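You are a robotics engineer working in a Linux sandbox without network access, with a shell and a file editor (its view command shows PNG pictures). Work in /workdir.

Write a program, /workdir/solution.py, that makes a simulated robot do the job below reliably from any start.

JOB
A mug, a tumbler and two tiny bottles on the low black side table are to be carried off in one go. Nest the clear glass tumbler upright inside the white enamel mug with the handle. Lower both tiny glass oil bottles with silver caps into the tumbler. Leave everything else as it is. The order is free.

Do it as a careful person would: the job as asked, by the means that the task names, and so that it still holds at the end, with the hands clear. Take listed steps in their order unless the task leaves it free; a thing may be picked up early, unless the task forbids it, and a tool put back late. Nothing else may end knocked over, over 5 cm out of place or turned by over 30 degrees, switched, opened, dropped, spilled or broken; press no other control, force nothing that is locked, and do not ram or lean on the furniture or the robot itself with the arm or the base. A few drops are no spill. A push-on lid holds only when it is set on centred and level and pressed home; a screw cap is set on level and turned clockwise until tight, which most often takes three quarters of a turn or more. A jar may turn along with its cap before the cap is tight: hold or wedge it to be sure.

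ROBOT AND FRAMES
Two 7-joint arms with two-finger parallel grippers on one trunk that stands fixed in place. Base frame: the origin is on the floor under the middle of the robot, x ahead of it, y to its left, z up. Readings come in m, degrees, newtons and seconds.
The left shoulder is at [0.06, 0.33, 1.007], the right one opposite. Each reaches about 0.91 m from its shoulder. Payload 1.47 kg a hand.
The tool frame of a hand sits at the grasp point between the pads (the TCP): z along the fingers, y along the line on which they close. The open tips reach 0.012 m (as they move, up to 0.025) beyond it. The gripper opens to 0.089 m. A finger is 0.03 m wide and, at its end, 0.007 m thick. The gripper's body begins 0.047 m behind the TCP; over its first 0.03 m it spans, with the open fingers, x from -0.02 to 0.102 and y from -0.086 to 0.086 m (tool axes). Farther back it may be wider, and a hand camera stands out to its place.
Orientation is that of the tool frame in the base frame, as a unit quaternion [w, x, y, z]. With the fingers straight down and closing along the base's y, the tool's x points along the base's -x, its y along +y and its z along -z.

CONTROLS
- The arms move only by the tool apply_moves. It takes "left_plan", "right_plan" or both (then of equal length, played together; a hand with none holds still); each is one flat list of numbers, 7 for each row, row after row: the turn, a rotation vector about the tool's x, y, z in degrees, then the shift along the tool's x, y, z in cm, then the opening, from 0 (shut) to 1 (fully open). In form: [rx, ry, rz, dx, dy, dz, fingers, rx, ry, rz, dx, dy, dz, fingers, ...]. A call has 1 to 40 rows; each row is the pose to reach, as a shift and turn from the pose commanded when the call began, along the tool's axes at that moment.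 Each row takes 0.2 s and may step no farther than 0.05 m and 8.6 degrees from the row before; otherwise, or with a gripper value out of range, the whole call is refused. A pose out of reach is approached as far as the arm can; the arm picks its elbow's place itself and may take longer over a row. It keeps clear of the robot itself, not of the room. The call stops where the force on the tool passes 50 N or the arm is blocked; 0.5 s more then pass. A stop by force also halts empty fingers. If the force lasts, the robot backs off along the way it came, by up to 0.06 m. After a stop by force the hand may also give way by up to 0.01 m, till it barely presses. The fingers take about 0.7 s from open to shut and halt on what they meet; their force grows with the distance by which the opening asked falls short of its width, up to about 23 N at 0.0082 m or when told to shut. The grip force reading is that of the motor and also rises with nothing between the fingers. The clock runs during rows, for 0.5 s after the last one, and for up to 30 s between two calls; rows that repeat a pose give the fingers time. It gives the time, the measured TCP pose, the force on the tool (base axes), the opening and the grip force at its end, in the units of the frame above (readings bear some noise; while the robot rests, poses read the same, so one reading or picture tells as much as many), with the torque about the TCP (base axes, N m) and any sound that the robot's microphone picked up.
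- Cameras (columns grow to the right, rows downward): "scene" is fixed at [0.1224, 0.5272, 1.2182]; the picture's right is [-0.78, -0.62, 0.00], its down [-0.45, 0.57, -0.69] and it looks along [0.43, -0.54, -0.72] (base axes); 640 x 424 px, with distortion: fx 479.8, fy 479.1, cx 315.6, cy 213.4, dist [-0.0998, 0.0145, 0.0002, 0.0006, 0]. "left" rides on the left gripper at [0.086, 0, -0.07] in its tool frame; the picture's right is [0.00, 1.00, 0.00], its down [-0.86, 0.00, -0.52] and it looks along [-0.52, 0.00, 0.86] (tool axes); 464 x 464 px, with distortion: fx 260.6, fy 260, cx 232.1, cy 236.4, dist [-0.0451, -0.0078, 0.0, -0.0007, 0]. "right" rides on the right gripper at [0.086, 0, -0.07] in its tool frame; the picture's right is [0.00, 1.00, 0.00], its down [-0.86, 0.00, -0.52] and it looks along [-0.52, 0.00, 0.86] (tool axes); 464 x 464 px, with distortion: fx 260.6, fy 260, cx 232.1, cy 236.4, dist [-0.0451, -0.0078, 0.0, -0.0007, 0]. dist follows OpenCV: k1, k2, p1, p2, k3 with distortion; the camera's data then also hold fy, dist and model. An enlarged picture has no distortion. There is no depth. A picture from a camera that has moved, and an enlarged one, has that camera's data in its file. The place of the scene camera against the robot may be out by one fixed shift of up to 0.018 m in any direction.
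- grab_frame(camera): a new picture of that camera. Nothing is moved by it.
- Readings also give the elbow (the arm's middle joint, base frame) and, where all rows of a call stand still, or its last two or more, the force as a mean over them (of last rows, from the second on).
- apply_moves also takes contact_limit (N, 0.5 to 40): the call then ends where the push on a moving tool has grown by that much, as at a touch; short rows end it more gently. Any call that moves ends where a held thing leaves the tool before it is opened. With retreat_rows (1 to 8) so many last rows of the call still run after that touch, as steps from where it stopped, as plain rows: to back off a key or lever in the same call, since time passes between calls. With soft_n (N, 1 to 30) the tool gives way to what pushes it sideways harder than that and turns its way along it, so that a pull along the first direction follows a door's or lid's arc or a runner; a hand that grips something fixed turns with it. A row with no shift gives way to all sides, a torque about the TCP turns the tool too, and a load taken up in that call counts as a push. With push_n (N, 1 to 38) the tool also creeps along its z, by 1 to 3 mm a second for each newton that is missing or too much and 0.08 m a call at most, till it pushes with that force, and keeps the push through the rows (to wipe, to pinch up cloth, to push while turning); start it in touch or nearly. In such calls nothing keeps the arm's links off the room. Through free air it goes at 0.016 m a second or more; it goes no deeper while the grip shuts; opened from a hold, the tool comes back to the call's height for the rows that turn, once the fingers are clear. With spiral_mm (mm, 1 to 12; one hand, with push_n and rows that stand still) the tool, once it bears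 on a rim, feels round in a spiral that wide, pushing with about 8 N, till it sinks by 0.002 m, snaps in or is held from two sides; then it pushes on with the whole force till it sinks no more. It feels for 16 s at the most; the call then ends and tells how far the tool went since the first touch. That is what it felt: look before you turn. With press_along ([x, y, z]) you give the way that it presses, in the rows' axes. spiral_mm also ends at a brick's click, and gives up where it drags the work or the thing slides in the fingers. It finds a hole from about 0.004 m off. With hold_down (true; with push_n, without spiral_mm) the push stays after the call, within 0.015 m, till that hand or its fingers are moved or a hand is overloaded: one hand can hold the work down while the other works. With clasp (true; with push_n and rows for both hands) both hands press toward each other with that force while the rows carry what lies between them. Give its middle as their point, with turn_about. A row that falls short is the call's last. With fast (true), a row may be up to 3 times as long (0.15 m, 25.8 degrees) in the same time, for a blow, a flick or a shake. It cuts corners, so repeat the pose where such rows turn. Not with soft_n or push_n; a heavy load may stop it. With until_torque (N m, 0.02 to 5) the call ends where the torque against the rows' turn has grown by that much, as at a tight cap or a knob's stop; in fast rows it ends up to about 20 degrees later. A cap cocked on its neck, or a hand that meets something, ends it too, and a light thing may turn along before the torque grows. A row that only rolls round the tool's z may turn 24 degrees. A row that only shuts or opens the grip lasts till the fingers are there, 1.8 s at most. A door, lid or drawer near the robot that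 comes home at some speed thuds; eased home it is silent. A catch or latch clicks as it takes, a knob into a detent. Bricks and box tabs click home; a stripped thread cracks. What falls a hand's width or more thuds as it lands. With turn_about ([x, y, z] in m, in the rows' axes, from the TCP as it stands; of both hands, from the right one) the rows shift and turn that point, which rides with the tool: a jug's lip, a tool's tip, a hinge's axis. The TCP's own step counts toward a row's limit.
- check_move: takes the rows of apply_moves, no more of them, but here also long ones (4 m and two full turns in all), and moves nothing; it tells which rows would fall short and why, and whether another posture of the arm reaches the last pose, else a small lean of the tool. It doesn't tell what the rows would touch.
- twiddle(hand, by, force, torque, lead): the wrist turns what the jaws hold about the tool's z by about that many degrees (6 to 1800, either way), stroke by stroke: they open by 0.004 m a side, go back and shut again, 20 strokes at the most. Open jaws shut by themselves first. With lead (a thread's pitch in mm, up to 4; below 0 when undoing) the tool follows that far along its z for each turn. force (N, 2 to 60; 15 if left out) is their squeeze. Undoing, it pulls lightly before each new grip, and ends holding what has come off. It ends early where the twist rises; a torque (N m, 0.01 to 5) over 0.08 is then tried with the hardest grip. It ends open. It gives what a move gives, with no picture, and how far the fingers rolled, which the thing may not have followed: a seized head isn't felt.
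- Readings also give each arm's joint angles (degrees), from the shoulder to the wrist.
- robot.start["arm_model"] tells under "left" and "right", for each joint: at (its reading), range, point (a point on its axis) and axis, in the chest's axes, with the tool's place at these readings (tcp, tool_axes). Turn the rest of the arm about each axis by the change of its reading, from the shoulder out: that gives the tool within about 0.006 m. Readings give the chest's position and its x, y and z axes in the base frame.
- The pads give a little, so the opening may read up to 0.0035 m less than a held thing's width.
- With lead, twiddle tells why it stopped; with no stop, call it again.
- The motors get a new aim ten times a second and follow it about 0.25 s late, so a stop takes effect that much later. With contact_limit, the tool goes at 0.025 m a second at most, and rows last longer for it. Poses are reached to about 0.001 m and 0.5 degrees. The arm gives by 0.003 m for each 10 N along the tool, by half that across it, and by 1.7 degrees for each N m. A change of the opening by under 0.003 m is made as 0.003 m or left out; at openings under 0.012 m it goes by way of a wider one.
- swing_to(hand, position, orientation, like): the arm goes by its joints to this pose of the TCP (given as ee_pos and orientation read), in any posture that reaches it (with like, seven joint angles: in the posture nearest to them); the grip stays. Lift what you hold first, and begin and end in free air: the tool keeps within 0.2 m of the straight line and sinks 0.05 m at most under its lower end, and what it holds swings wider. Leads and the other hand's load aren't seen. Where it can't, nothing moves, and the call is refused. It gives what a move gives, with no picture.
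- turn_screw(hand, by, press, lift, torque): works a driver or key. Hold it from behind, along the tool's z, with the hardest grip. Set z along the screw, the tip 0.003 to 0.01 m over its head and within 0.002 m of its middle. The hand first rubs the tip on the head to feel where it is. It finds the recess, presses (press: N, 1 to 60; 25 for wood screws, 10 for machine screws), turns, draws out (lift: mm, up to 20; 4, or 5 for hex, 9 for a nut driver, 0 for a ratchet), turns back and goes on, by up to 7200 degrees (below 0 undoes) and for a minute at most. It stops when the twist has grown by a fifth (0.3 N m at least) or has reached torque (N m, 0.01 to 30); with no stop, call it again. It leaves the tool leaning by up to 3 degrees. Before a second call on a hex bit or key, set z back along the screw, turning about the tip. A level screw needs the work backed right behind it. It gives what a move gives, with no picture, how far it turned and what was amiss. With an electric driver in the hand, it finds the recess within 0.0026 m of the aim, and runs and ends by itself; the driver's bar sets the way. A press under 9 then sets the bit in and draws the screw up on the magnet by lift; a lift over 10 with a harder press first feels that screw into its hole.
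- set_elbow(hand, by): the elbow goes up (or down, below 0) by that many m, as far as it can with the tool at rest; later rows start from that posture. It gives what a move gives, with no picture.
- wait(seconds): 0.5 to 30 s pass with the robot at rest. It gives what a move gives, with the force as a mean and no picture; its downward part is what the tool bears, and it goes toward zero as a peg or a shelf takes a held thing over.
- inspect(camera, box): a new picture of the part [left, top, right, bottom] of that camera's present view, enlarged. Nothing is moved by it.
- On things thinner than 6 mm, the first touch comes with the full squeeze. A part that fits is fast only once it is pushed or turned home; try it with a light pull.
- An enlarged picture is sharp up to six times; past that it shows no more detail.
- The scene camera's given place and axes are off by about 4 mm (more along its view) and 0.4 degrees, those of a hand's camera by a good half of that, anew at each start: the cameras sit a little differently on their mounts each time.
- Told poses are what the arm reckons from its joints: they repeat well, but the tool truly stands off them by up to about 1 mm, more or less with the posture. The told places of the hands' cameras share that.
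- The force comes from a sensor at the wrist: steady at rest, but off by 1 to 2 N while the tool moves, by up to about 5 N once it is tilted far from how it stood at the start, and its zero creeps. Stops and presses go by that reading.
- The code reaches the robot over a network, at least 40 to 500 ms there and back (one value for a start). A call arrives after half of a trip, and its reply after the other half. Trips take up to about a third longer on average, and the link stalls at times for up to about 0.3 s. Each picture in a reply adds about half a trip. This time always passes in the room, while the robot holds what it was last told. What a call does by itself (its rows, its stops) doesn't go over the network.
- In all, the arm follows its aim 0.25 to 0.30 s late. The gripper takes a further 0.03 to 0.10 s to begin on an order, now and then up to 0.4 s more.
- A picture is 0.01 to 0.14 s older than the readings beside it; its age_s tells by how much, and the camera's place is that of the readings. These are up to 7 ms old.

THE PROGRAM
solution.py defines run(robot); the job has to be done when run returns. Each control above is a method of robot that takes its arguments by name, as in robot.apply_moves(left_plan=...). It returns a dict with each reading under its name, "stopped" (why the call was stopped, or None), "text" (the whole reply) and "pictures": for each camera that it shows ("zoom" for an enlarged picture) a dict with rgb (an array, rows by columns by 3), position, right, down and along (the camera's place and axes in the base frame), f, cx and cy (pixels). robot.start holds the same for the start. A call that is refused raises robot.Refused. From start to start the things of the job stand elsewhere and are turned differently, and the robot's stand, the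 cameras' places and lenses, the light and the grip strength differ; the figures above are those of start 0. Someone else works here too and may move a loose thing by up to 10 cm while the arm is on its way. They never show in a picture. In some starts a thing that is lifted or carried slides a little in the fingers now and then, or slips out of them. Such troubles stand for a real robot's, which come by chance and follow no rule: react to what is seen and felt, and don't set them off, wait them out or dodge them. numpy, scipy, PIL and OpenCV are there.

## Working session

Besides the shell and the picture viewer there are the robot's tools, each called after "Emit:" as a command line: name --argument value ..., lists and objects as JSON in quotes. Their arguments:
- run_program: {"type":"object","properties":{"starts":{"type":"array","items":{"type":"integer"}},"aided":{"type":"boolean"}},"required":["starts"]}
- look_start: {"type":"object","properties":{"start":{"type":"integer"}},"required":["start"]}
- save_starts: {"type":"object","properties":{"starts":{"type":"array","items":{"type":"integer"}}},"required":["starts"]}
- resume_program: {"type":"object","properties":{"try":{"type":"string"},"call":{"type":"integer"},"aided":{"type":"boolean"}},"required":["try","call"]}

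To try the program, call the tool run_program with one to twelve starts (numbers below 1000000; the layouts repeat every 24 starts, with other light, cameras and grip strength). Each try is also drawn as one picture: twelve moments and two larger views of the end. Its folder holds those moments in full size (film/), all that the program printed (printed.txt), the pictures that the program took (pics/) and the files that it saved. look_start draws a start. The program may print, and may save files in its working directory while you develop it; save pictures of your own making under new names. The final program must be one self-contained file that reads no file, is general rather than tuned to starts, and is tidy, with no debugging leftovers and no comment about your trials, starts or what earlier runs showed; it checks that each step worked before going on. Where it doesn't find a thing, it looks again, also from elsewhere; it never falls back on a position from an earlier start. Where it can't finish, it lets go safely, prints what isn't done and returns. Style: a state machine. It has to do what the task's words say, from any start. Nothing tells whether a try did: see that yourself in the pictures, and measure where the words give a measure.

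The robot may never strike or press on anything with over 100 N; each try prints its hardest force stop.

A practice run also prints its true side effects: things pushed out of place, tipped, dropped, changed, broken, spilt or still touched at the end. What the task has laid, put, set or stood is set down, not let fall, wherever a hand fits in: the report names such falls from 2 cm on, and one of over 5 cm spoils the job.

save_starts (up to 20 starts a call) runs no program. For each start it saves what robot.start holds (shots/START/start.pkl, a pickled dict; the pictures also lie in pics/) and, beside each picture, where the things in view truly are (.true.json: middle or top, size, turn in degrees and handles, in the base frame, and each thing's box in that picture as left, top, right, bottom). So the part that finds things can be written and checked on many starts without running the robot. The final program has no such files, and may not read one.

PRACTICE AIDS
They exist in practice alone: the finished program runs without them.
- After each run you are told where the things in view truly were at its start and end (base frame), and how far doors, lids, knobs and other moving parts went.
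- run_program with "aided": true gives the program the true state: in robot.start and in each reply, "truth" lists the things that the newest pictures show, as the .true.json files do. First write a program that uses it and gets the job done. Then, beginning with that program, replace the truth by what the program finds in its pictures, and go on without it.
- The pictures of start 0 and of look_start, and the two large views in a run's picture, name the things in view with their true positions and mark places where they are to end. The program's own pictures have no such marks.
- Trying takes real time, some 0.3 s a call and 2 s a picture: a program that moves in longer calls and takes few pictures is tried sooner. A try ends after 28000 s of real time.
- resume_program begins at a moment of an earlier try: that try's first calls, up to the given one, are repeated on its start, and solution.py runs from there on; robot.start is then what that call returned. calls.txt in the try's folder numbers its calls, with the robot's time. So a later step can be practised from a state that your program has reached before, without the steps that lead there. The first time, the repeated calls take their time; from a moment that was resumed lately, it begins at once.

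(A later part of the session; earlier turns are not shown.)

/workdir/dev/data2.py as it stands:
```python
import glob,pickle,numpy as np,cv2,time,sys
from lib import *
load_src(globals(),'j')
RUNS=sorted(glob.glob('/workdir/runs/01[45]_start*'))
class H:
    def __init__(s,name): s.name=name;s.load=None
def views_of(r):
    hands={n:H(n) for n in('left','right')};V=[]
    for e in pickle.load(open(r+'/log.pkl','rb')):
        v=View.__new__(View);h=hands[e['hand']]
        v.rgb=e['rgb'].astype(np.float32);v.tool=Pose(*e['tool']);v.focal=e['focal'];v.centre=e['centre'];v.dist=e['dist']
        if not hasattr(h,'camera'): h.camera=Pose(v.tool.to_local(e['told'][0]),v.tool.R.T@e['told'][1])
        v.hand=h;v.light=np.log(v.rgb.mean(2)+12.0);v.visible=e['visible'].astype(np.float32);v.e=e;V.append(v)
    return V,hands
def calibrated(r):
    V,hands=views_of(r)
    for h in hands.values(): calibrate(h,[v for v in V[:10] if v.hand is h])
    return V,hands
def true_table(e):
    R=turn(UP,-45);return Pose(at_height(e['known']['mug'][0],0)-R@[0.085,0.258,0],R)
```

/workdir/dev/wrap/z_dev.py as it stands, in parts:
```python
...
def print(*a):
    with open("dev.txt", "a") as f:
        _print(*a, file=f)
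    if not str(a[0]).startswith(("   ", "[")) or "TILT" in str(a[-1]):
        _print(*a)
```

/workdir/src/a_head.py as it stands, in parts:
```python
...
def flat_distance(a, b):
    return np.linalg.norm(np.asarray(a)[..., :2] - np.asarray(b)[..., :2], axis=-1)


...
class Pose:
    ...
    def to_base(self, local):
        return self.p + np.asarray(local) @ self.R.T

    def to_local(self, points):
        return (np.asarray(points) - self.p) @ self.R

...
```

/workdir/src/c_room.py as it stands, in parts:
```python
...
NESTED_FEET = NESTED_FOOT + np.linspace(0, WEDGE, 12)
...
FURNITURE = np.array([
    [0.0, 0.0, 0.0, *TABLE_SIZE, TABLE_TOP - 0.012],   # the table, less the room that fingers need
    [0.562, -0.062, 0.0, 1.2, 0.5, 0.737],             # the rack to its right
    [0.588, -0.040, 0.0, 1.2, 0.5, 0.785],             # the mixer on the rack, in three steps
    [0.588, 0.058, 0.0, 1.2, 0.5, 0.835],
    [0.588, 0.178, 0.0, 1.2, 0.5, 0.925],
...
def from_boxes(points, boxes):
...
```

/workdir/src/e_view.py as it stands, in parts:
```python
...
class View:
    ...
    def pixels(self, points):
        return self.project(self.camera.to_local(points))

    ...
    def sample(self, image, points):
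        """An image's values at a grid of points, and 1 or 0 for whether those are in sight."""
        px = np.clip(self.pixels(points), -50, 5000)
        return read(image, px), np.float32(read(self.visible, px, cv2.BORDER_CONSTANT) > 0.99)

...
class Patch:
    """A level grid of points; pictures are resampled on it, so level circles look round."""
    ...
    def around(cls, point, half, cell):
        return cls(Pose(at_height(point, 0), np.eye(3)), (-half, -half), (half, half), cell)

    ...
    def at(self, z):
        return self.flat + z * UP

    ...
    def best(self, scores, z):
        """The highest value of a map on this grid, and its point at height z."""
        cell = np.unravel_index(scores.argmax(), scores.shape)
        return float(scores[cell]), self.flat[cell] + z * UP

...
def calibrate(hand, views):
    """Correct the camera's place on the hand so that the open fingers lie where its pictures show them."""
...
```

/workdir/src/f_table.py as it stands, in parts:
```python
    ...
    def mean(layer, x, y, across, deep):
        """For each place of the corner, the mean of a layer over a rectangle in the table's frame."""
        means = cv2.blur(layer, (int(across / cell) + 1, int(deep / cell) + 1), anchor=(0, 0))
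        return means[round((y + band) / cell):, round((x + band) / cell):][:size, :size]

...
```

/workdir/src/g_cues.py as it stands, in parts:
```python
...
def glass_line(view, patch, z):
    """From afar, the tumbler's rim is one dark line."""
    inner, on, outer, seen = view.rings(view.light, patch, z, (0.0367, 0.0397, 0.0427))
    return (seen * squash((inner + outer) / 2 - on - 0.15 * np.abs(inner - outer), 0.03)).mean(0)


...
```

View /workdir/runs/018_start135/film.png

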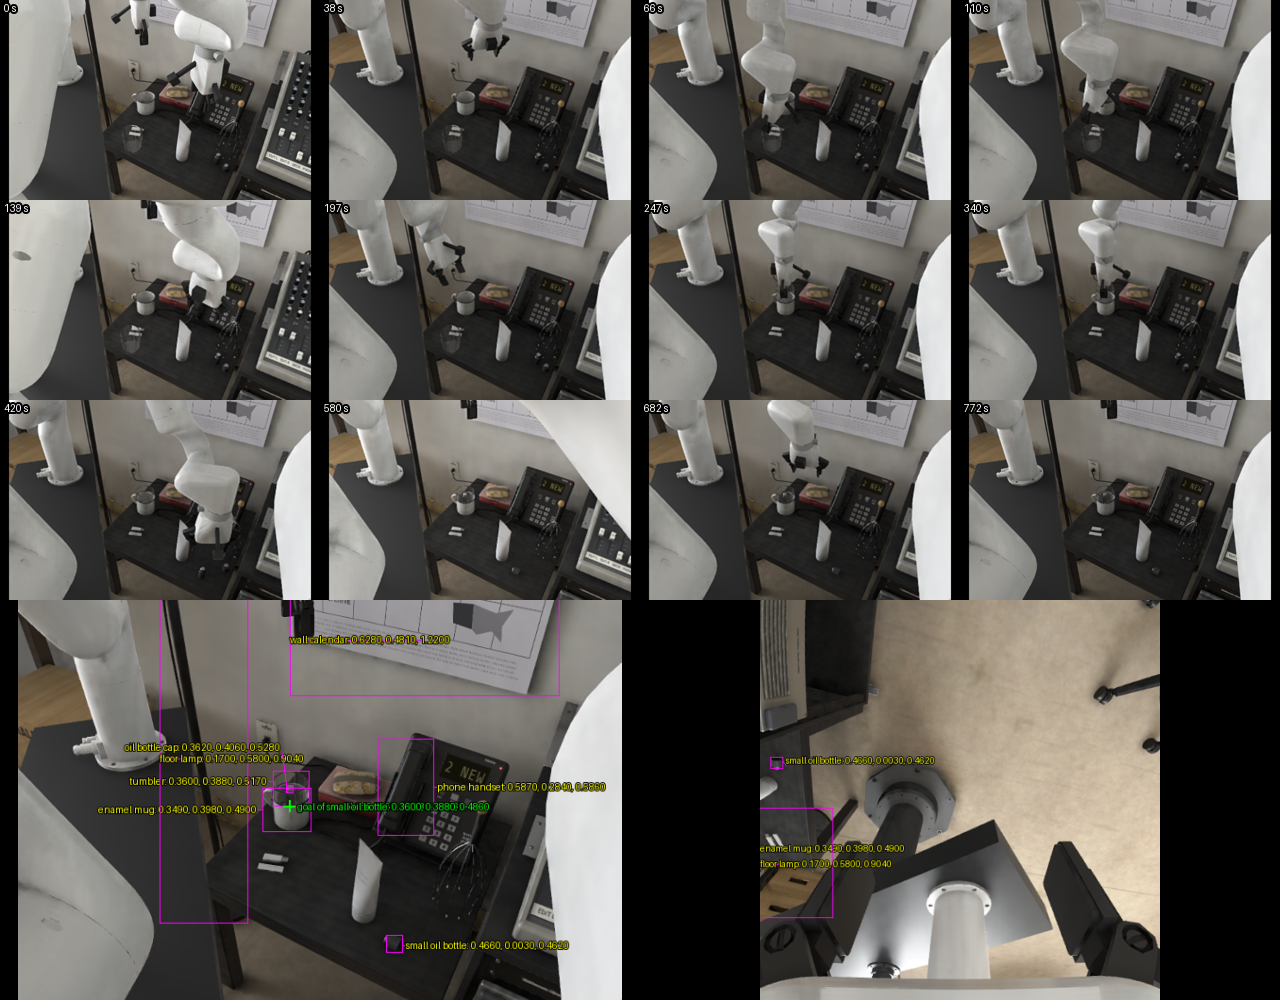

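```bash
cd /workdir; cat runs/018_start135/calls.txt | cut -c1-220 | awk 'NR>0' | grep -n -i -E "left the|stopp|thud" | head -20; wc -l runs/018_start135/calls.txt; head -c 1500 runs/018_start135/calls.txt; cd dev; cat > v1.py <<'E'
from data2 import *
r='/workdir/runs/018_start135'
L=pickle.load(open(r+'/log.pkl','rb'))
for i,e in enumerate(L):
    k=e['known']
    print(i,e['kind'],e['thing'],e['hand'],round(e['clock']),{n[:5]:(k[n][0].round(3).tolist(),k[n][1]) for n in k if n in('tumbler','short bottle','tall bottle')})
E
python3 v1.py | cut -c1-200
```

```text
489 runs/018_start135/calls.txt
1 2.2 s apply_moves
2 2.3 s grab_frame
3 6.2 s swing_to
4 6.3 s grab_frame
5 8.8 s apply_moves
6 8.8 s grab_frame
7 12.8 s swing_to
8 12.8 s grab_frame
9 15.6 s swing_to
10 19.1 s swing_to
11 19.2 s grab_frame
12 21.2 s swing_to
13 23.1 s swing_to
14 23.1 s grab_frame
15 25.8 s swing_to
16 27.8 s swing_to
17 27.9 s grab_frame
18 31.1 s swing_to
19 32.8 s swing_to
20 35.0 s swing_to
21 38.4 s swing_to
22 38.5 s grab_frame
23 41.3 s swing_to
24 44.0 s swing_to
25 44.0 s grab_frame
26 46.1 s swing_to
27 46.2 s grab_frame
28 54.8 s swing_to
29 56.3 s apply_moves
30 56.3 s inspect
31 57.2 s apply_moves
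32 59.6 s apply_moves
33 60.4 s apply_moves
34 61.2 s apply_moves
35 62.0 s apply_moves
36 63.8 s apply_moves
37 65.5 s apply_moves
38 66.8 s apply_moves
39 68.4 s apply_moves
40 70.3 s swing_to
41 73.4 s swing_to
42 75.2 s swing_to
43 77.5 s swing_to
44 77.5 s grab_frame
45 80.1 s swing_to
46 81.8 s swing_to
47 81.8 s grab_frame
48 84.1 s swing_to
49 86.4 s swing_to
50 86.5 s grab_frame
51 89.2 s swing_to
52 90.0 s swing_to
53 92.2 s swing_to
54 95.7 s swing_to
55 95.7 s grab_frame
56 99.2 s swing_to
57 99.3 s grab_frame
58 103.0 s swing_to
59 103.0 s grab_frame
60 109.5 s swing_to
61 110.9 s apply_moves
62 111.0 s inspect
63 111.8 s apply_moves
64 112.7 s apply_moves
65 113.5 s apply_moves
66 115.9 s apply_moves
67 116.7 s apply_moves
68 117.5 s apply_moves
69 118.7 s apply_moves
70 120.5 s apply_moves
71 121.7 s apply_moves
72 123.3 s apply_moves
73 125.4 s swing_to
74 128.8 s sw0 None None left 0 {'tumbl': ([0.262, 0.181, 0.45], 0), 'short': ([0.576, -0.011, 0.45], 0), 'tall ': ([0.559, 0.028, 0.45], 0)}
1 None None right 0 {'tumbl': ([0.262, 0.181, 0.45], 0), 'short': ([0.576, -0.011, 0.45], 0), 'tall ': ([0.559, 0.028, 0.45], 0)}
2 orient None left 2 {'tumbl': ([0.262, 0.181, 0.45], 0), 'short': ([0.576, -0.011, 0.45], 0), 'tall ': ([0.559, 0.028, 0.45], 0)}
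3 orient None left 6 {'tumbl': ([0.262, 0.181, 0.45], 0), 'short': ([0.576, -0.011, 0.45], 0), 'tall ': ([0.559, 0.028, 0.45], 0)}
4 orient None right 9 {'tumbl': ([0.262, 0.181, 0.45], 0), 'short': ([0.576, -0.011, 0.45], 0), 'tall ': ([0.559, 0.028, 0.45], 0)}
5 orient None right 13 {'tumbl': ([0.262, 0.181, 0.45], 0), 'short': ([0.576, -0.011, 0.45], 0), 'tall ': ([0.559, 0.028, 0.45], 0)}
6 survey None right 19 {'tumbl': ([0.262, 0.181, 0.45], 0), 'short': ([0.576, -0.011, 0.45], 0), 'tall ': ([0.559, 0.028, 0.45], 0)}
7 survey None right 23 {'tumbl': ([0.262, 0.181, 0.45], 0), 'short': ([0.576, -0.011, 0.45], 0), 'tall ': ([0.559, 0.028, 0.45], 0)}
8 survey None right 28 {'tumbl': ([0.262, 0.181, 0.45], 0), 'short': ([0.576, -0.011, 0.45], 0), 'tall ': ([0.559, 0.028, 0.45], 0)}
9 survey None left 38 {'tumbl': ([0.262, 0.181, 0.45], 0), 'short': ([0.576, -0.011, 0.45], 0), 'tall ': ([0.559, 0.028, 0.45], 0)}
10 survey None left 44 {'tumbl': ([0.262, 0.181, 0.45], 0), 'short': ([0.576, -0.011, 0.45], 0), 'tall ': ([0.559, 0.028, 0.45], 0)}
11 survey None left 46 {'tumbl': ([0.262, 0.181, 0.45], 0), 'short': ([0.576, -0.011, 0.45], 0), 'tall ': ([0.559, 0.028, 0.45], 0)}
12 approach tumbler left 56 {'tumbl': ([0.262, 0.181, 0.45], 0), 'short': ([0.576, -0.011, 0.45], 0), 'tall ': ([0.559, 0.028, 0.45], 0)}
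13 survey None right 78 {'tumbl': ([0.26, 0.185, 0.45], 0), 'short': ([0.576, -0.011, 0.45], 0), 'tall ': ([0.559, 0.028, 0.45], 0)}
14 survey None right 82 {'tumbl': ([0.26, 0.185, 0.45], 0), 'short': ([0.576, -0.011, 0.45], 0), 'tall ': ([0.559, 0.028, 0.45], 0)}
15 survey None right 86 {'tumbl': ([0.26, 0.185, 0.45], 0), 'short': ([0.576, -0.011, 0.45], 0), 'tall ': ([0.559, 0.028, 0.45], 0)}
16 survey None left 96 {'tumbl': ([0.26, 0.185, 0.45], 0), 'short': ([0.576, -0.011, 0.45], 0), 'tall ': ([0.559, 0.028, 0.45], 0)}
17 survey None left 99 {'tumbl': ([0.26, 0.185, 0.45], 0), 'short': ([0.576, -0.011, 0.45], 0), 'tall ': ([0.559, 0.028, 0.45], 0)}
18 survey None left 103 {'tumbl': ([0.26, 0.185, 0.45], 0), 'short': ([0.576, -0.011, 0.45], 0), 'tall ': ([0.559, 0.028, 0.45], 0)}
19 approach tumbler left 111 {'tumbl': ([0.26, 0.185, 0.45], 0), 'short': ([0.576, -0.011, 0.45], 0), 'tall ': ([0.559, 0.028, 0.45], 0)}
20 survey None right 133 {'tumbl': ([0.254, 0.181, 0.45], 0), 'short': ([0.576, -0.011, 0.45], 0), 'tall ': ([0.559, 0.028, 0.45], 0)}
21 survey None right 136 {'tumbl': ([0.254, 0.181, 0.45], 0), 'short': ([0.576, -0.011, 0.45], 0), 'tall ': ([0.559, 0.028, 0.45], 0)}
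22 survey None right 141 {'tumbl': ([0.254, 0.181, 0.45], 0), 'short': ([0.576, -0.011, 0.45], 0), 'tall ': ([0.559, 0.028, 0.45], 0)}
23 survey None left 150 {'tumbl': ([0.254, 0.181, 0.45], 0), 'short': ([0.576, -0.011, 0.45], 0), 'tall ': ([0.559, 0.028, 0.45], 0)}
24 survey None left 154 {'tumbl': ([0.254, 0.181, 0.45], 0), 'short': ([0.576, -0.011, 0.45], 0), 'tall ': ([0.559, 0.028, 0.45], 0)}
25 survey None left 162 {'tumbl': ([0.254, 0.181, 0.45], 0), 'short': ([0.576, -0.011, 0.45], 0), 'tall ': ([0.559, 0.028, 0.45], 0)}
26 survey None right 173 {'tumbl': ([0.254, 0.181, 0.45], 0), 'short': ([0.576, -0.011, 0.45], 0), 'tall ': ([0.559, 0.028, 0.45], 0)}
27 survey None right 180 {'tumbl': ([0.254, 0.181, 0.45], 0), 'short': ([0.576, -0.011, 0.45], 0), 'tall ': ([0.559, 0.028, 0.45], 0)}
28 survey None right 183 {'tumbl': ([0.254, 0.181, 0.45], 0), 'short': ([0.576, -0.011, 0.45], 0), 'tall ': ([0.559, 0.028, 0.45], 0)}
29 survey None left 193 {'tumbl': ([0.254, 0.181, 0.45], 0), 'short': ([0.576, -0.011, 0.45], 0), 'tall ': ([0.559, 0.028, 0.45], 0)}
30 survey None left 197 {'tumbl': ([0.254, 0.181, 0.45], 0), 'short': ([0.576, -0.011, 0.45], 0), 'tall ': ([0.559, 0.028, 0.45], 0)}
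31 survey None left 206 {'tumbl': ([0.254, 0.181, 0.45], 0), 'short': ([0.576, -0.011, 0.45], 0), 'tall ': ([0.559, 0.028, 0.45], 0)}
32 approach tumbler left 212 {'tumbl': ([0.254, 0.181, 0.45], 0), 'short': ([0.576, -0.011, 0.45], 0), 'tall ': ([0.559, 0.028, 0.45], 0)}
33 carry mug left 227 {'tumbl': ([0.361, 0.388, 0.54], 0), 'short': ([0.576, -0.011, 0.45], 0), 'tall ': ([0.559, 0.028, 0.45], 0)}
34 seat tumbler left 365 {'tumbl': ([0.36, 0.388, 0.471], 1), 'short': ([0.576, -0.011, 0.45], 0), 'tall ': ([0.559, 0.028, 0.45], 0)}
35 seat mug left 365 {'tumbl': ([0.36, 0.388, 0.471], 1), 'short': ([0.576, -0.011, 0.45], 0), 'tall ': ([0.559, 0.028, 0.45], 0)}
36 approach tall bottle right 382 {'tumbl': ([0.36, 0.388, 0.471], 1), 'short': ([0.576, -0.011, 0.45], 0), 'tall ': ([0.559, 0.028, 0.45], 0)}
37 stand tall bottle right 409 {'tumbl': ([0.36, 0.388, 0.471], 1), 'short': ([0.576, -0.011, 0.45], 0), 'tall ': ([0.478, -0.014, 0.45], 0)}
38 approach tall bottle left 422 {'tumbl': ([0.36, 0.388, 0.471], 1), 'short': ([0.576, -0.011, 0.45], 0), 'tall ': ([0.478, -0.014, 0.45], 0)}
39 carry mug left 442 {'tumbl': ([0.36, 0.388, 0.471], 1), 'short': ([0.576, -0.011, 0.45], 0), 'tall ': ([0.361, 0.405, 0.575], 1)}
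40 carry tumbler left 442 {'tumbl': ([0.36, 0.388, 0.471], 1), 'short': ([0.576, -0.011, 0.45], 0), 'tall ': ([0.361, 0.405, 0.575], 1)}
41 check tumbler left 465 {'tumbl': ([0.36, 0.388, 0.471], 1), 'short': ([0.576, -0.011, 0.45], 0), 'tall ': ([0.362, 0.406, 0.483], 1)}
42 check tumbler left 465 {'tumbl': ([0.36, 0.388, 0.471], 1), 'short': ([0.576, -0.011, 0.45], 0), 'tall ': ([0.362, 0.406, 0.483], 1)}
43 approach short bottle right 479 {'tumbl': ([0.36, 0.388, 0.471], 1), 'short': ([0.576, -0.011, 0.45], 0), 'tall ': ([0.362, 0.406, 0.483], 1)}
44 stand short bottle right 505 {'tumbl': ([0.36, 0.388, 0.471], 0), 'short': ([0.478, -0.014, 0.45], 0), 'tall ': ([0.362, 0.406, 0.483], 1)}
45 approach short bottle left 520 {'tumbl': ([0.36, 0.388, 0.471], 0), 'short': ([0.478, -0.014, 0.45], 0), 'tall ': ([0.362, 0.406, 0.483], 1)}
46 survey None right 544 {'tumbl': ([0.36, 0.388, 0.471], 0), 'short': ([0.466, 0.003, 0.446], 90), 'tall ': ([0.362, 0.406, 0.483], 0)}
47 survey None right 548 {'tumbl': ([0.36, 0.388, 0.471], 0), 'short': ([0.466, 0.003, 0.446], 90), 'tall ': ([0.362, 0.406, 0.483], 0)}
48 survey None right 552 {'tumbl': ([0.36, 0.388, 0.471], 0), 'short': ([0.466, 0.003, 0.446], 90), 'tall ': ([0.362, 0.406, 0.483], 0)}
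49 survey None left 565 {'tumbl': ([0.36, 0.388, 0.471], 0), 'short': ([0.466, 0.003, 0.446], 90), 'tall ': ([0.362, 0.406, 0.483], 0)}
50 survey None left 569 {'tumbl': ([0.36, 0.388, 0.471], 0), 'short': ([0.466, 0.003, 0.446], 90), 'tall ': ([0.362, 0.406, 0.483], 0)}
51 survey None left 572 {'tumbl': ([0.36, 0.388, 0.471], 0), 'short': ([0.466, 0.003, 0.446], 90), 'tall ': ([0.362, 0.406, 0.483], 0)}
52 survey None right 584 {'tumbl': ([0.36, 0.388, 0.471], 0), 'short': ([0.466, 0.003, 0.446], 90), 'tall ': ([0.362, 0.406, 0.483], 0)}
53 survey None right 587 {'tumbl': ([0.36, 0.388, 0.471], 0), 'short': ([0.466, 0.003, 0.446], 90), 'tall ': ([0.362, 0.406, 0.483], 0)}
54 survey None right 592 {'tumbl': ([0.36, 0.388, 0.471], 0), 'short': ([0.466, 0.003, 0.446], 90), 'tall ': ([0.362, 0.406, 0.483], 0)}
55 survey None left 602 {'tumbl': ([0.36, 0.388, 0.471], 0), 'short': ([0.466, 0.003, 0.446], 90), 'tall ': ([0.362, 0.406, 0.483], 0)}
56 survey None left 606 {'tumbl': ([0.36, 0.388, 0.471], 0), 'short': ([0.466, 0.003, 0.446], 90), 'tall ': ([0.362, 0.406, 0.483], 0)}
57 survey None left 609 {'tumbl': ([0.36, 0.388, 0.471], 0), 'short': ([0.466, 0.003, 0.446], 90), 'tall ': ([0.362, 0.406, 0.483], 0)}
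58 survey None right 621 {'tumbl': ([0.36, 0.388, 0.471], 0), 'short': ([0.466, 0.003, 0.446], 90), 'tall ': ([0.362, 0.406, 0.483], 0)}
59 survey None right 624 {'tumbl': ([0.36, 0.388, 0.471], 0), 'short': ([0.466, 0.003, 0.446], 90), 'tall ': ([0.362, 0.406, 0.483], 0)}
60 survey None right 629 {'tumbl': ([0.36, 0.388, 0.471], 0), 'short': ([0.466, 0.003, 0.446], 90), 'tall ': ([0.362, 0.406, 0.483], 0)}
61 survey None left 638 {'tumbl': ([0.36, 0.388, 0.471], 0), 'short': ([0.466, 0.003, 0.446], 90), 'tall ': ([0.362, 0.406, 0.483], 0)}
62 survey None left 646 {'tumbl': ([0.36, 0.388, 0.471], 0), 'short': ([0.466, 0.003, 0.446], 90), 'tall ': ([0.362, 0.406, 0.483], 0)}
63 survey None left 650 {'tumbl': ([0.36, 0.388, 0.471], 0), 'short': ([0.466, 0.003, 0.446], 90), 'tall ': ([0.362, 0.406, 0.483], 0)}
64 survey None right 661 {'tumbl': ([0.36, 0.388, 0.471], 0), 'short': ([0.466, 0.003, 0.446], 90), 'tall ': ([0.362, 0.406, 0.483], 0)}
65 survey None right 670 {'tumbl': ([0.36, 0.388, 0.471], 0), 'short': ([0.466, 0.003, 0.446], 90), 'tall ': ([0.362, 0.406, 0.483], 0)}
66 survey None right 673 {'tumbl': ([0.36, 0.388, 0.471], 0), 'short': ([0.466, 0.003, 0.446], 90), 'tall ': ([0.362, 0.406, 0.483], 0)}
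67 survey None left 682 {'tumbl': ([0.36, 0.388, 0.471], 0), 'short': ([0.466, 0.003, 0.446], 90), 'tall ': ([0.362, 0.406, 0.483], 0)}
68 survey None left 691 {'tumbl': ([0.36, 0.388, 0.471], 0), 'short': ([0.466, 0.003, 0.446], 90), 'tall ': ([0.362, 0.406, 0.483], 0)}
69 survey None left 695 {'tumbl': ([0.36, 0.388, 0.471], 0), 'short': ([0.466, 0.003, 0.446], 90), 'tall ': ([0.362, 0.406, 0.483], 0)}
70 survey None right 707 {'tumbl': ([0.36, 0.388, 0.471], 0), 'short': ([0.466, 0.003, 0.446], 90), 'tall ': ([0.362, 0.406, 0.483], 0)}
71 survey None right 711 {'tumbl': ([0.36, 0.388, 0.471], 0), 'short': ([0.466, 0.003, 0.446], 90), 'tall ': ([0.362, 0.406, 0.483], 0)}
72 survey None right 716 {'tumbl': ([0.36, 0.388, 0.471], 0), 'short': ([0.466, 0.003, 0.446], 90), 'tall ': ([0.362, 0.406, 0.483], 0)}
73 survey None left 724 {'tumbl': ([0.36, 0.388, 0.471], 0), 'short': ([0.466, 0.003, 0.446], 90), 'tall ': ([0.362, 0.406, 0.483], 0)}
74 survey None left 728 {'tumbl': ([0.36, 0.388, 0.471], 0), 'short': ([0.466, 0.003, 0.446], 90), 'tall ': ([0.362, 0.406, 0.483], 0)}
75 survey None left 732 {'tumbl': ([0.36, 0.388, 0.471], 0), 'short': ([0.466, 0.003, 0.446], 90), 'tall ': ([0.362, 0.406, 0.483], 0)}
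76 survey None right 742 {'tumbl': ([0.36, 0.388, 0.471], 0), 'short': ([0.466, 0.003, 0.446], 90), 'tall ': ([0.362, 0.406, 0.483], 0)}
77 survey None right 746 {'tumbl': ([0.36, 0.388, 0.471], 0), 'short': ([0.466, 0.003, 0.446], 90), 'tall ': ([0.362, 0.406, 0.483], 0)}
78 survey None right 750 {'tumbl': ([0.36, 0.388, 0.471], 0), 'short': ([0.466, 0.003, 0.446], 90), 'tall ': ([0.362, 0.406, 0.483], 0)}
79 survey None left 760 {'tumbl': ([0.36, 0.388, 0.471], 0), 'short': ([0.466, 0.003, 0.446], 90), 'tall ': ([0.362, 0.406, 0.483], 0)}
80 survey None left 764 {'tumbl': ([0.36, 0.388, 0.471], 0), 'short': ([0.466, 0.003, 0.446], 90), 'tall ': ([0.362, 0.406, 0.483], 0)}
81 survey None left 767 {'tumbl': ([0.36, 0.388, 0.471], 0), 'short': ([0.466, 0.003, 0.446], 90), 'tall ': ([0.362, 0.406, 0.483], 0)}
```

```bash
cd /workdir/dev; cat > v2.py <<'E'
from data2 import *
r='/workdir/runs/018_start135'
V,hands=views_of(r)
for h in hands.values(): calibrate(h,[v for v in V[:12] if v.hand is h])
c=np.array([0.466,0.003,0.462])
tiles=[]
for v in V[46:64]:
    px=v.pixels(c); x,y=px.round().astype(int)
    im=np.pad(v.rgb,((60,60),(60,60),(0,0)))
    if 0<=x<464 and 0<=y<464:
        t=im[y+30:y+90,x+30:x+90]
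    else: t=np.zeros((60,60,3))
    tiles.append(cv2.resize(np.clip(t*1.6,0,255).astype(np.uint8),(200,200),interpolation=cv2.INTER_CUBIC))
cv2.imwrite('t.png',np.vstack([np.hstack(tiles[i:i+6]) for i in (0,6,12)])[...,::-1])
E
python3 v2.py; grep -n -B2 -A12 "^3[0-9][0-9] 5[23][0-9]" ../runs/018_start135/calls.txt | head -60; cat ../runs/018_start135/printed.txt | head -20
```

```text
349-349 517.0 s swing_to
350-350 518.8 s swing_to
351:351 520.4 s apply_moves
352:352 520.4 s inspect
353:353 521.3 s apply_moves
354:354 522.3 s apply_moves
355:355 523.1 s apply_moves
356:356 525.5 s apply_moves
357:357 526.3 s apply_moves
358:358 527.7 s apply_moves
359:359 529.1 s apply_moves
360:360 530.4 s apply_moves
361:361 532.0 s apply_moves
362:362 533.6 s swing_to
363:363 535.4 s swing_to
364:364 536.9 s apply_moves
365-365 540.5 s swing_to
366-366 542.5 s swing_to
367-367 544.3 s swing_to
368-368 544.4 s grab_frame
369-369 546.2 s swing_to
370-370 547.9 s swing_to
371-371 547.9 s grab_frame
372-372 550.3 s swing_to
373-373 552.5 s swing_to
374-374 552.6 s grab_frame
375-375 556.1 s swing_to
376-376 557.8 s swing_to
grip: the tumbler slipped out of the fingers
grip: the tumbler slipped out of the fingers
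choose: no hand can take the tumbler to where it belongs
grip: the short bottle slipped out of the fingers
survey: not seen: tumbler, tall bottle, short bottle
survey: not seen: tumbler, tall bottle, short bottle
survey: not seen: tall bottle, short bottle
survey: not seen: tumbler, tall bottle, short bottle
survey: not seen: tumbler, tall bottle, short bottle
survey: not seen: tumbler, tall bottle, short bottle
Not done: nesting the tumbler in the mug; lowering the tall bottle into the tumbler; lowering the short bottle into the tumbler
```

View /workdir/dev/t.png

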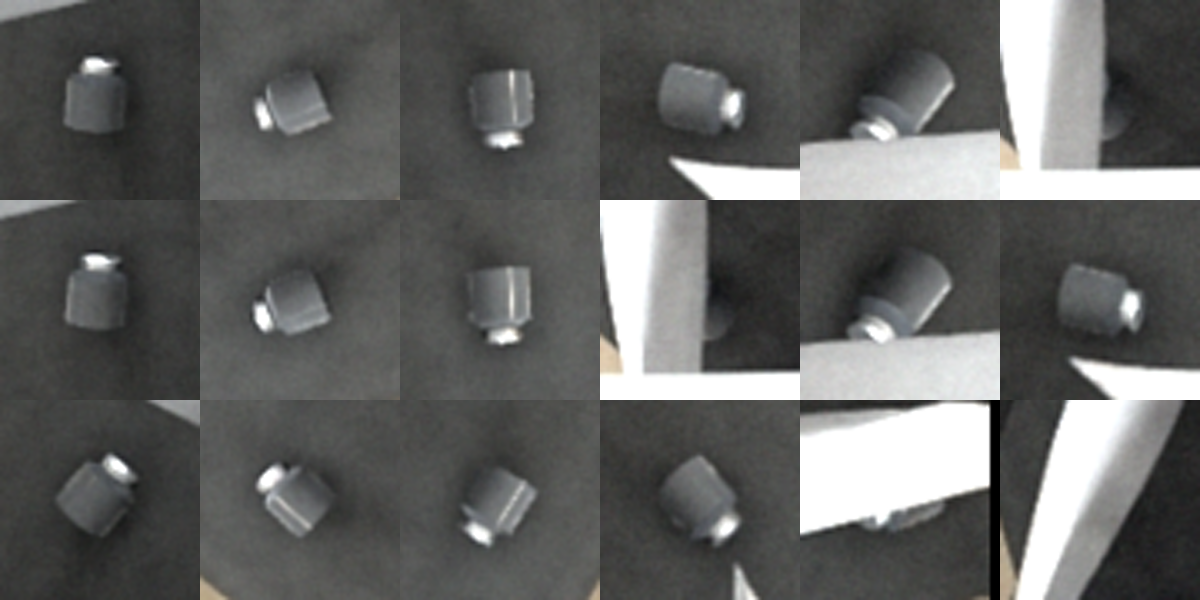

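```bash
cd /workdir/dev; cat > v3.py <<'E'
from data2 import *
from multiprocessing import Pool
def surveys(V):
    out=[];cur=[]
    for v in V:
        if v.e['kind']=='survey':
            cur.append(v)
            if len(cur)==6: out.append(cur);cur=[]
    return out
def load(r):
    V,hands=views_of(r)
    for h in hands.values(): calibrate(h,[v for v in V[:12] if v.hand is h])
    S=surveys(V);S[0]=V[:6]+S[0]
    return V,S,true_table(V[11].e)
def job(r):
    V,S,T=load(r);out=[]
    patch=Patch(T,(0,0),(0.55,0.33),0.00125)
    for k,views in enumerate(S):
        kn=views[-1].e['known'];mug=kn['mug'][0];tum=kn['tumbler'][0]
        rims=sum(glass_line(v,patch,0.542) for v in views)
        near=flat_distance(patch.flat,tum)<0.02
        ok=(flat_distance(patch.flat,mug)>0.075)
        s,f=patch.best(rims*ok*~near,0.45)
        ok2=ok&(flat_distance(patch.flat,T.to_base([.496,.213,0]))>0.07)&(flat_distance(patch.flat,T.to_base([.35,.098,0]))>0.06)&(from_boxes(T.to_local(patch.at(0.45)),FURNITURE[1:])>0.03)
        s2,f2=patch.best(rims*ok2*~near,0.45)
        ax=Patch.around(mug,0.004,0.00125)
        n=[ax.best(sum(glass_line(v,ax,z+0.092) for v in views),z)[0] for z in 0.45+NESTED_FEET]
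        out.append(f"{r[-8:]} {k} nested {tum[2]>0.46} true {(rims*near*ok).max():.2f} false {s:.2f} {T.to_local(f)[:2].round(2)} false2 {s2:.2f} {T.to_local(f2)[:2].round(2)} | nest {max(n):.2f} {np.argmax(n)}")
    return out
if __name__=='__main__':
    with Pool(4) as p:
        for o in p.map(job,sorted(glob.glob('/workdir/runs/01[678]_start*'))): print('\n'.join(o))
E
nproc; time python3 v3.py; head -5 ../runs/018_start120/dev.txt
```

```text
2
start101 0 nested False true 1.84 false 0.58 [0.49 0.21] false2 0.12 [0.01 0.27] | nest 0.87 11
start105 0 nested False true 1.88 false 0.33 [0.5 0.2] false2 0.12 [0.05 0.01] | nest -0.09 6
start106 0 nested False true 2.07 false 0.15 [0.02 0.31] false2 0.15 [0.02 0.31] | nest 1.20 10
_start99 0 nested False true 2.73 false 0.21 [0.47 0.29] false2 -0.00 [ 0.53 -0.  ] | nest 0.66 10
_start99 1 nested False true 1.56 false 0.45 [0.42 0.3 ] false2 0.12 [0.04 0.32] | nest 0.04 0
_start99 0 nested False true 2.65 false 0.21 [0.48 0.29] false2 -0.00 [ 0.53 -0.  ] | nest 0.78 9
_start99 1 nested False true 0.91 false 0.30 [0.5  0.21] false2 0.15 [0.03 0.08] | nest 0.07 0
start120 0 nested False true 0.67 false 0.81 [0.48 0.29] false2 0.02 [0.05 0.06] | nest -0.16 2
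start120 1 nested False true 1.20 false 0.46 [0.5  0.21] false2 0.18 [0.19 0.1 ] | nest 0.08 3
start121 0 nested False true 2.60 false 0.48 [0.49 0.23] false2 0.07 [0.   0.27] | nest 0.49 6
start126 0 nested False true 2.85 false 0.29 [0.5 0.2] false2 0.07 [0.01 0.3 ] | nest 0.58 3
start127 0 nested False true 2.07 false 0.33 [0.5  0.21] false2 0.05 [0.11 0.18] | nest 0.37 1
start127 1 nested False true 1.26 false 0.49 [0.5  0.21] false2 0.37 [0.04 0.14] | nest 0.07 6
start127 2 nested False true 1.03 false 0.45 [0.5 0.2] false2 0.21 [0.53 0.14] | nest 0.54 3
start128 0 nested False true 3.06 false 0.09 [0.04 0.32] false2 0.09 [0.04 0.32] | nest 0.12 0
start129 0 nested False true 2.05 false 0.44 [0.5 0.2] false2 0.22 [0.42 0.24] | nest -0.00 0
start129 1 nested False true 1.04 false 0.56 [0.48 0.2 ] false2 0.18 [0.42 0.17] | nest 0.18 1
start132 0 nested False true 1.35 false 0.53 [0.48 0.29] false2 0.05 [0.42 0.18] | nest 0.10 0
start134 0 nested False true 2.44 false 0.46 [0.49 0.2 ] false2 0.13 [0.41 0.21] | nest 0.79 0
start135 0 nested False true 1.66 false 0.23 [0.5 0.2] false2 0.11 [0.04 0.33] | nest 0.33 2
start135 1 nested False true 1.08 false 0.49 [0.5 0.2] false2 0.18 [0.53 0.01] | nest 0.24 5
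start135 2 nested False true 0.52 false 0.63 [0.49 0.21] false2 0.16 [0.15 0.09] | nest 0.14 0
start135 3 nested False true 0.56 false 0.49 [0.48 0.29] false2 0.21 [0.09 0.07] | nest 0.22 1
start135 4 nested True true -0.00 false 0.37 [0.49 0.21] false2 0.16 [0.11 0.1 ] | nest 0.49 0
start135 5 nested True true -0.00 false 0.36 [0.49 0.31] false2 0.20 [0.12 0.13] | nest 0.52 0
start135 6 nested True true -0.00 false 0.70 [0.49 0.21] false2 0.15 [0.04 0.18] | nest 0.92 2
start135 7 nested True true -0.00 false 0.40 [0.48 0.29] false2 0.17 [0.04 0.18] | nest 0.59 1
start135 8 nested True true -0.00 false 0.44 [0.49 0.2 ] false2 0.21 [0.01 0.23] | nest 0.64 0
start135 9 nested True true -0.00 false 0.42 [0.51 0.21] false2 0.16 [0.19 0.15] | nest 0.53 0
start137 0 nested False true 3.59 false 0.12 [0.05 0.33] false2 0.12 [0.05 0.33] | nest 0.35 11
start138 0 nested False true 1.36 false 0.27 [0.52 0.17] false2 0.06 [0.03 0.31] | nest -0.01 6
start138 1 nested False true 1.27 false 0.41 [0.47 0.29] false2 0.16 [0.02 0.14] | nest 0.35 0
start140 0 nested False true 2.69 false 0.24 [0.43 0.33] false2 0.08 [0.   0.27] | nest 0.39 4
   table [0.229 0.158 0.   ] -45.0
   survey mug [-1  0  0] tumbler [230 -90   0] tall bottle [-2  0  0] short bottle [-2  1  0] tube [ -2  -4 -26] massager [ 0 -1  0]
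choose: no hand can take the tumbler to where it belongs
   survey mug [-1  2  0] tumbler [3 1 0] tall bottle [0 1 0] short bottle [-1  0  0] tube [  0  -2 -26] massager [ 0 -1  0]
[82] plan tumbler seat left 0.012 125 0 [ 24  43   0 113   0  24 104]
real	0m16.834s
user	0m23.039s
sys	0m6.784s
```

```bash
cd /workdir/dev; cat > v4.py <<'E'
from v3 import *
rows=[]
for r,k in (('018_start135',2),('018_start135',3),('018_start120',0),('017_start99',1),('018_start129',1)):
    V,S,T=load('/workdir/runs/'+r);views=S[k][-6:]
    tum=views[-1].e['known']['tumbler'][0];tiles=[]
    for v in views:
        P=Patch.around(tum,0.06,0.0006)
        im=np.dstack([v.sample(v.rgb[...,c],P.at(0.542))[0] for c in range(3)])
        s=glass_line(v,Patch.around(tum,0.004,0.00125),0.542).max()
        t=np.clip(im*2,0,255).astype(np.uint8).copy()
        cv2.putText(t,f"{s:.2f}",(3,15),0,0.5,(255,255,0),1);tiles.append(t)
    rows.append(np.hstack(tiles))
cv2.imwrite('t.png',np.vstack(rows)[...,::-1])
E
python3 v4.py
```

```text
(no output)
```

View /workdir/dev/t.png

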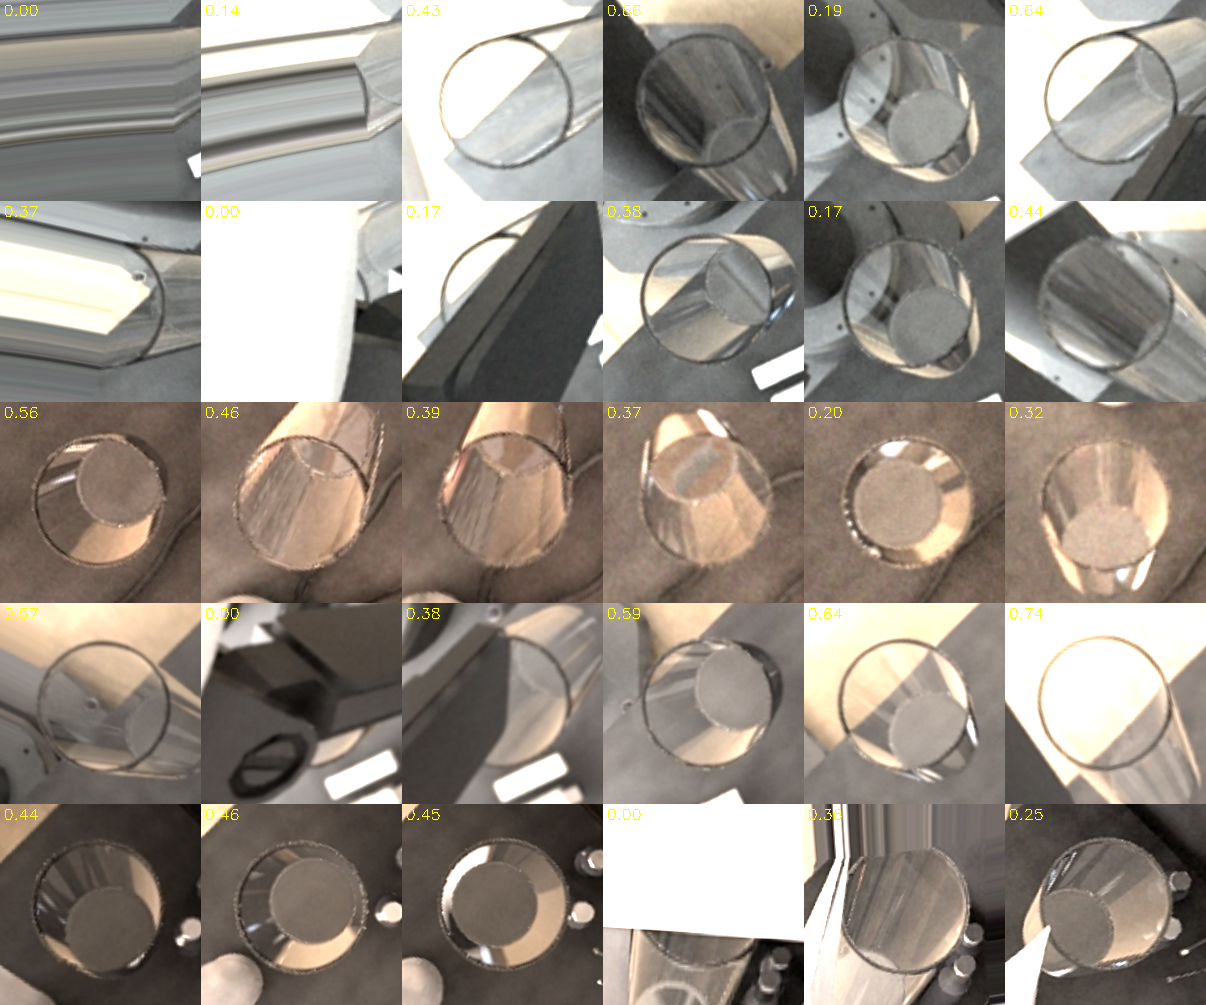

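```bash
cd /workdir/dev; cat > v5.py <<'E'
from v3 import *
def job(r):
    V,S,T=load(r);out=[]
    patch=Patch(T,(0,0),(0.55,0.33),0.00125)
    for k,views in enumerate(S):
        kn=views[-1].e['known'];mug=kn['mug'][0];tum=kn['tumbler'][0]
        maps=[glass_line(v,patch,0.542) for v in views]
        near=flat_distance(patch.flat,tum)<0.02
        ok=(flat_distance(patch.flat,mug)>0.075)
        ok2=ok&(flat_distance(patch.flat,T.to_base([.496,.213,0]))>0.07)&(flat_distance(patch.flat,T.to_base([.35,.098,0]))>0.055)&(from_boxes(T.to_local(patch.at(0.45)),FURNITURE[1:])>0.025)
        s=f"{r[-8:]} {k} {int(tum[2]>0.46)}"
        for size,off in ((3,0.1),(5,0.1),(5,0.15),(5,0.2)):
            rims=sum(cv2.GaussianBlur(np.maximum(ndimage.maximum_filter(m,size)-off,0),(0,0),1) for m in maps)
            a,f=patch.best(rims*near*ok,0.45)
            s+=f" | {a:.2f} {(rims*ok2*~near).max():.2f} e{1000*flat_distance(f,tum)*(tum[2]<0.46):.0f}"
        out.append(s)
    return out
with Pool(2) as p:
    for o in p.map(job,sorted(glob.glob('/workdir/runs/01[678]_start*'))): print('\n'.join(o))
E
time python3 v5.py
```

```text
start101 0 0 | 2.23 0.16 e3 | 2.97 0.24 e3 | 2.40 0.15 e3 | 1.89 0.07 e3
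start105 0 0 | 2.66 0.19 e3 | 3.50 0.24 e3 | 2.98 0.14 e3 | 2.46 0.09 e3
start106 0 0 | 2.08 0.21 e0 | 2.71 0.25 e0 | 2.25 0.17 e0 | 1.85 0.12 e0
_start99 0 0 | 2.75 0.25 e1 | 3.52 0.26 e1 | 2.97 0.21 e1 | 2.43 0.16 e1
_start99 1 0 | 2.02 0.11 e2 | 2.56 0.12 e2 | 2.31 0.07 e2 | 2.06 0.02 e2
_start99 0 0 | 2.67 0.23 e1 | 3.38 0.24 e1 | 2.84 0.19 e1 | 2.30 0.14 e1
_start99 1 0 | 1.61 0.10 e1 | 2.16 0.10 e1 | 1.91 0.05 e1 | 1.67 0.00 e1
start120 0 0 | 1.70 0.14 e3 | 2.67 0.22 e2 | 2.11 0.12 e2 | 1.64 0.06 e2
start120 1 0 | 1.26 0.13 e3 | 1.56 0.15 e3 | 1.27 0.10 e3 | 0.97 0.05 e3
start121 0 0 | 3.13 0.21 e1 | 4.26 0.24 e1 | 3.67 0.14 e1 | 3.10 0.07 e1
start126 0 0 | 3.71 0.29 e2 | 4.96 0.36 e2 | 4.39 0.23 e2 | 3.84 0.16 e2
start127 0 0 | 1.85 0.23 e3 | 2.41 0.29 e3 | 1.89 0.18 e3 | 1.41 0.11 e3
start127 1 0 | 1.47 0.14 e1 | 1.87 0.19 e1 | 1.58 0.10 e1 | 1.28 0.05 e1
start127 2 0 | 1.57 0.16 e1 | 1.93 0.19 e1 | 1.64 0.14 e1 | 1.36 0.09 e1
start128 0 0 | 3.26 0.20 e3 | 4.14 0.27 e1 | 3.57 0.18 e1 | 3.00 0.11 e1
start129 0 0 | 2.46 0.25 e3 | 3.23 0.29 e2 | 2.77 0.20 e2 | 2.34 0.15 e3
start129 1 0 | 1.09 0.12 e3 | 1.44 0.15 e3 | 1.20 0.09 e3 | 0.95 0.04 e3
start132 0 0 | 1.72 0.18 e2 | 2.43 0.23 e1 | 1.85 0.15 e1 | 1.31 0.10 e1
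start134 0 0 | 2.56 0.23 e1 | 3.40 0.29 e2 | 2.81 0.22 e2 | 2.23 0.15 e2
start135 0 0 | 2.50 0.31 e2 | 3.49 0.39 e2 | 2.97 0.27 e2 | 2.51 0.17 e2
start135 1 0 | 1.16 0.11 e2 | 1.42 0.13 e2 | 1.20 0.08 e2 | 0.99 0.03 e2
start135 2 0 | 0.85 0.14 e1 | 1.34 0.20 e1 | 1.12 0.11 e1 | 0.97 0.06 e1
start135 3 0 | 0.73 0.11 e1 | 0.96 0.13 e1 | 0.72 0.07 e1 | 0.55 0.02 e1
start135 4 1 | 0.00 0.12 e0 | 0.00 0.14 e0 | 0.00 0.09 e0 | 0.00 0.04 e0
start135 5 1 | 0.00 0.13 e0 | 0.00 0.15 e0 | 0.00 0.10 e0 | 0.00 0.05 e0
start135 6 1 | 0.00 0.20 e0 | 0.00 0.27 e0 | 0.00 0.13 e0 | 0.00 0.05 e0
start135 7 1 | 0.00 0.13 e0 | 0.00 0.19 e0 | 0.00 0.10 e0 | 0.00 0.03 e0
start135 8 1 | 0.00 0.10 e0 | 0.00 0.12 e0 | 0.00 0.07 e0 | 0.00 0.02 e0
start135 9 1 | 0.00 0.14 e0 | 0.00 0.16 e0 | 0.00 0.11 e0 | 0.00 0.06 e0
start137 0 0 | 3.70 0.30 e3 | 4.68 0.39 e3 | 4.08 0.29 e3 | 3.49 0.19 e3
start138 0 0 | 2.20 0.19 e1 | 2.97 0.26 e1 | 2.43 0.15 e1 | 1.90 0.08 e1
start138 1 0 | 0.87 0.15 e1 | 0.97 0.19 e1 | 0.78 0.12 e1 | 0.58 0.07 e1
start140 0 0 | 3.55 0.29 e1 | 4.65 0.32 e1 | 4.06 0.27 e1 | 3.48 0.22 e1
real	0m15.316s
user	0m21.774s
sys	0m5.265s
```

```bash
cd /workdir/dev; cat > v6.py <<'E'
from v3 import *
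V,S,T=load('/workdir/runs/018_start135')
c=np.array([0.466,0.003,0.45]);P=Patch.around(c,0.04,0.0002)
L=[]
for v in V[46:]:
    l,s=v.sample(v.light,P.at(0.462));l=l-np.median(l)
    if s.mean()>0.99 and np.percentile(l,90)<0.6 and np.percentile(l,5)>-0.4: L.append(l)
m=np.median(L,0);print(len(L))
im=np.clip(100+m*200,0,255).astype(np.uint8);im=np.dstack([im]*3)
for k in range(0,401,50): im[k,::4]=(255,255,0);im[::4,k]=(255,255,0)
a=[cv2.resize(V[i].rgb.astype(np.uint8),(401,401)) for i in (36,43)]
cv2.imwrite('t.png',np.hstack([im]+[np.clip(x*1.5,0,255).astype(np.uint8) for x in a])[...,::-1])
print(V[50].e['known']['short bottle'])
E
python3 v6.py; python3 - <<'E'
import json,glob
t=json.load(open(sorted(glob.glob('/workdir/shots/0/pics/*right*.true.json'))[0])) if glob.glob('/workdir/shots/0/pics/*right*.true.json') else None
for f in glob.glob('/workdir/shots/0/**/*.true.json',recursive=True):
    t=json.load(open(f))
    t=t if isinstance(t,list) else t.get('things',t)
    for x in t:
        if 'bottle' in x['name']: print(x)
E
```

```text
23
(array([0.466, 0.003, 0.446]), 90, -137.0)
{'name': 'small oil bottle', 'centre': [0.682, -0.117, 0.461], 'size': [0.024, 0.024, 0.022], 'yaw': -135.0, 'tilt': 0, 'foot_top_z': [0.45, 0.472], 'box': [290, 170, 300, 182]}
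{'name': 'small oil bottle', 'centre': [0.665, -0.078, 0.47], 'size': [0.024, 0.024, 0.04], 'yaw': -135.0, 'tilt': 0, 'foot_top_z': [0.45, 0.49], 'box': [285, 177, 295, 193]}
{'name': 'small oil bottle', 'centre': [0.682, -0.117, 0.461], 'size': [0.024, 0.024, 0.022], 'yaw': -135.0, 'tilt': 0, 'foot_top_z': [0.45, 0.472], 'box': [229, 202, 243, 218]}
{'name': 'small oil bottle', 'centre': [0.665, -0.078, 0.47], 'size': [0.024, 0.024, 0.04], 'yaw': -135.0, 'tilt': 0, 'foot_top_z': [0.45, 0.49], 'box': [251, 192, 267, 212]}
{'name': 'small oil bottle', 'centre': [0.682, -0.117, 0.461], 'size': [0.024, 0.024, 0.022], 'yaw': -135.0, 'tilt': 0, 'foot_top_z': [0.45, 0.472]}
{'name': 'small oil bottle', 'centre': [0.665, -0.078, 0.47], 'size': [0.024, 0.024, 0.04], 'yaw': -135.0, 'tilt': 0, 'foot_top_z': [0.45, 0.49]}
```

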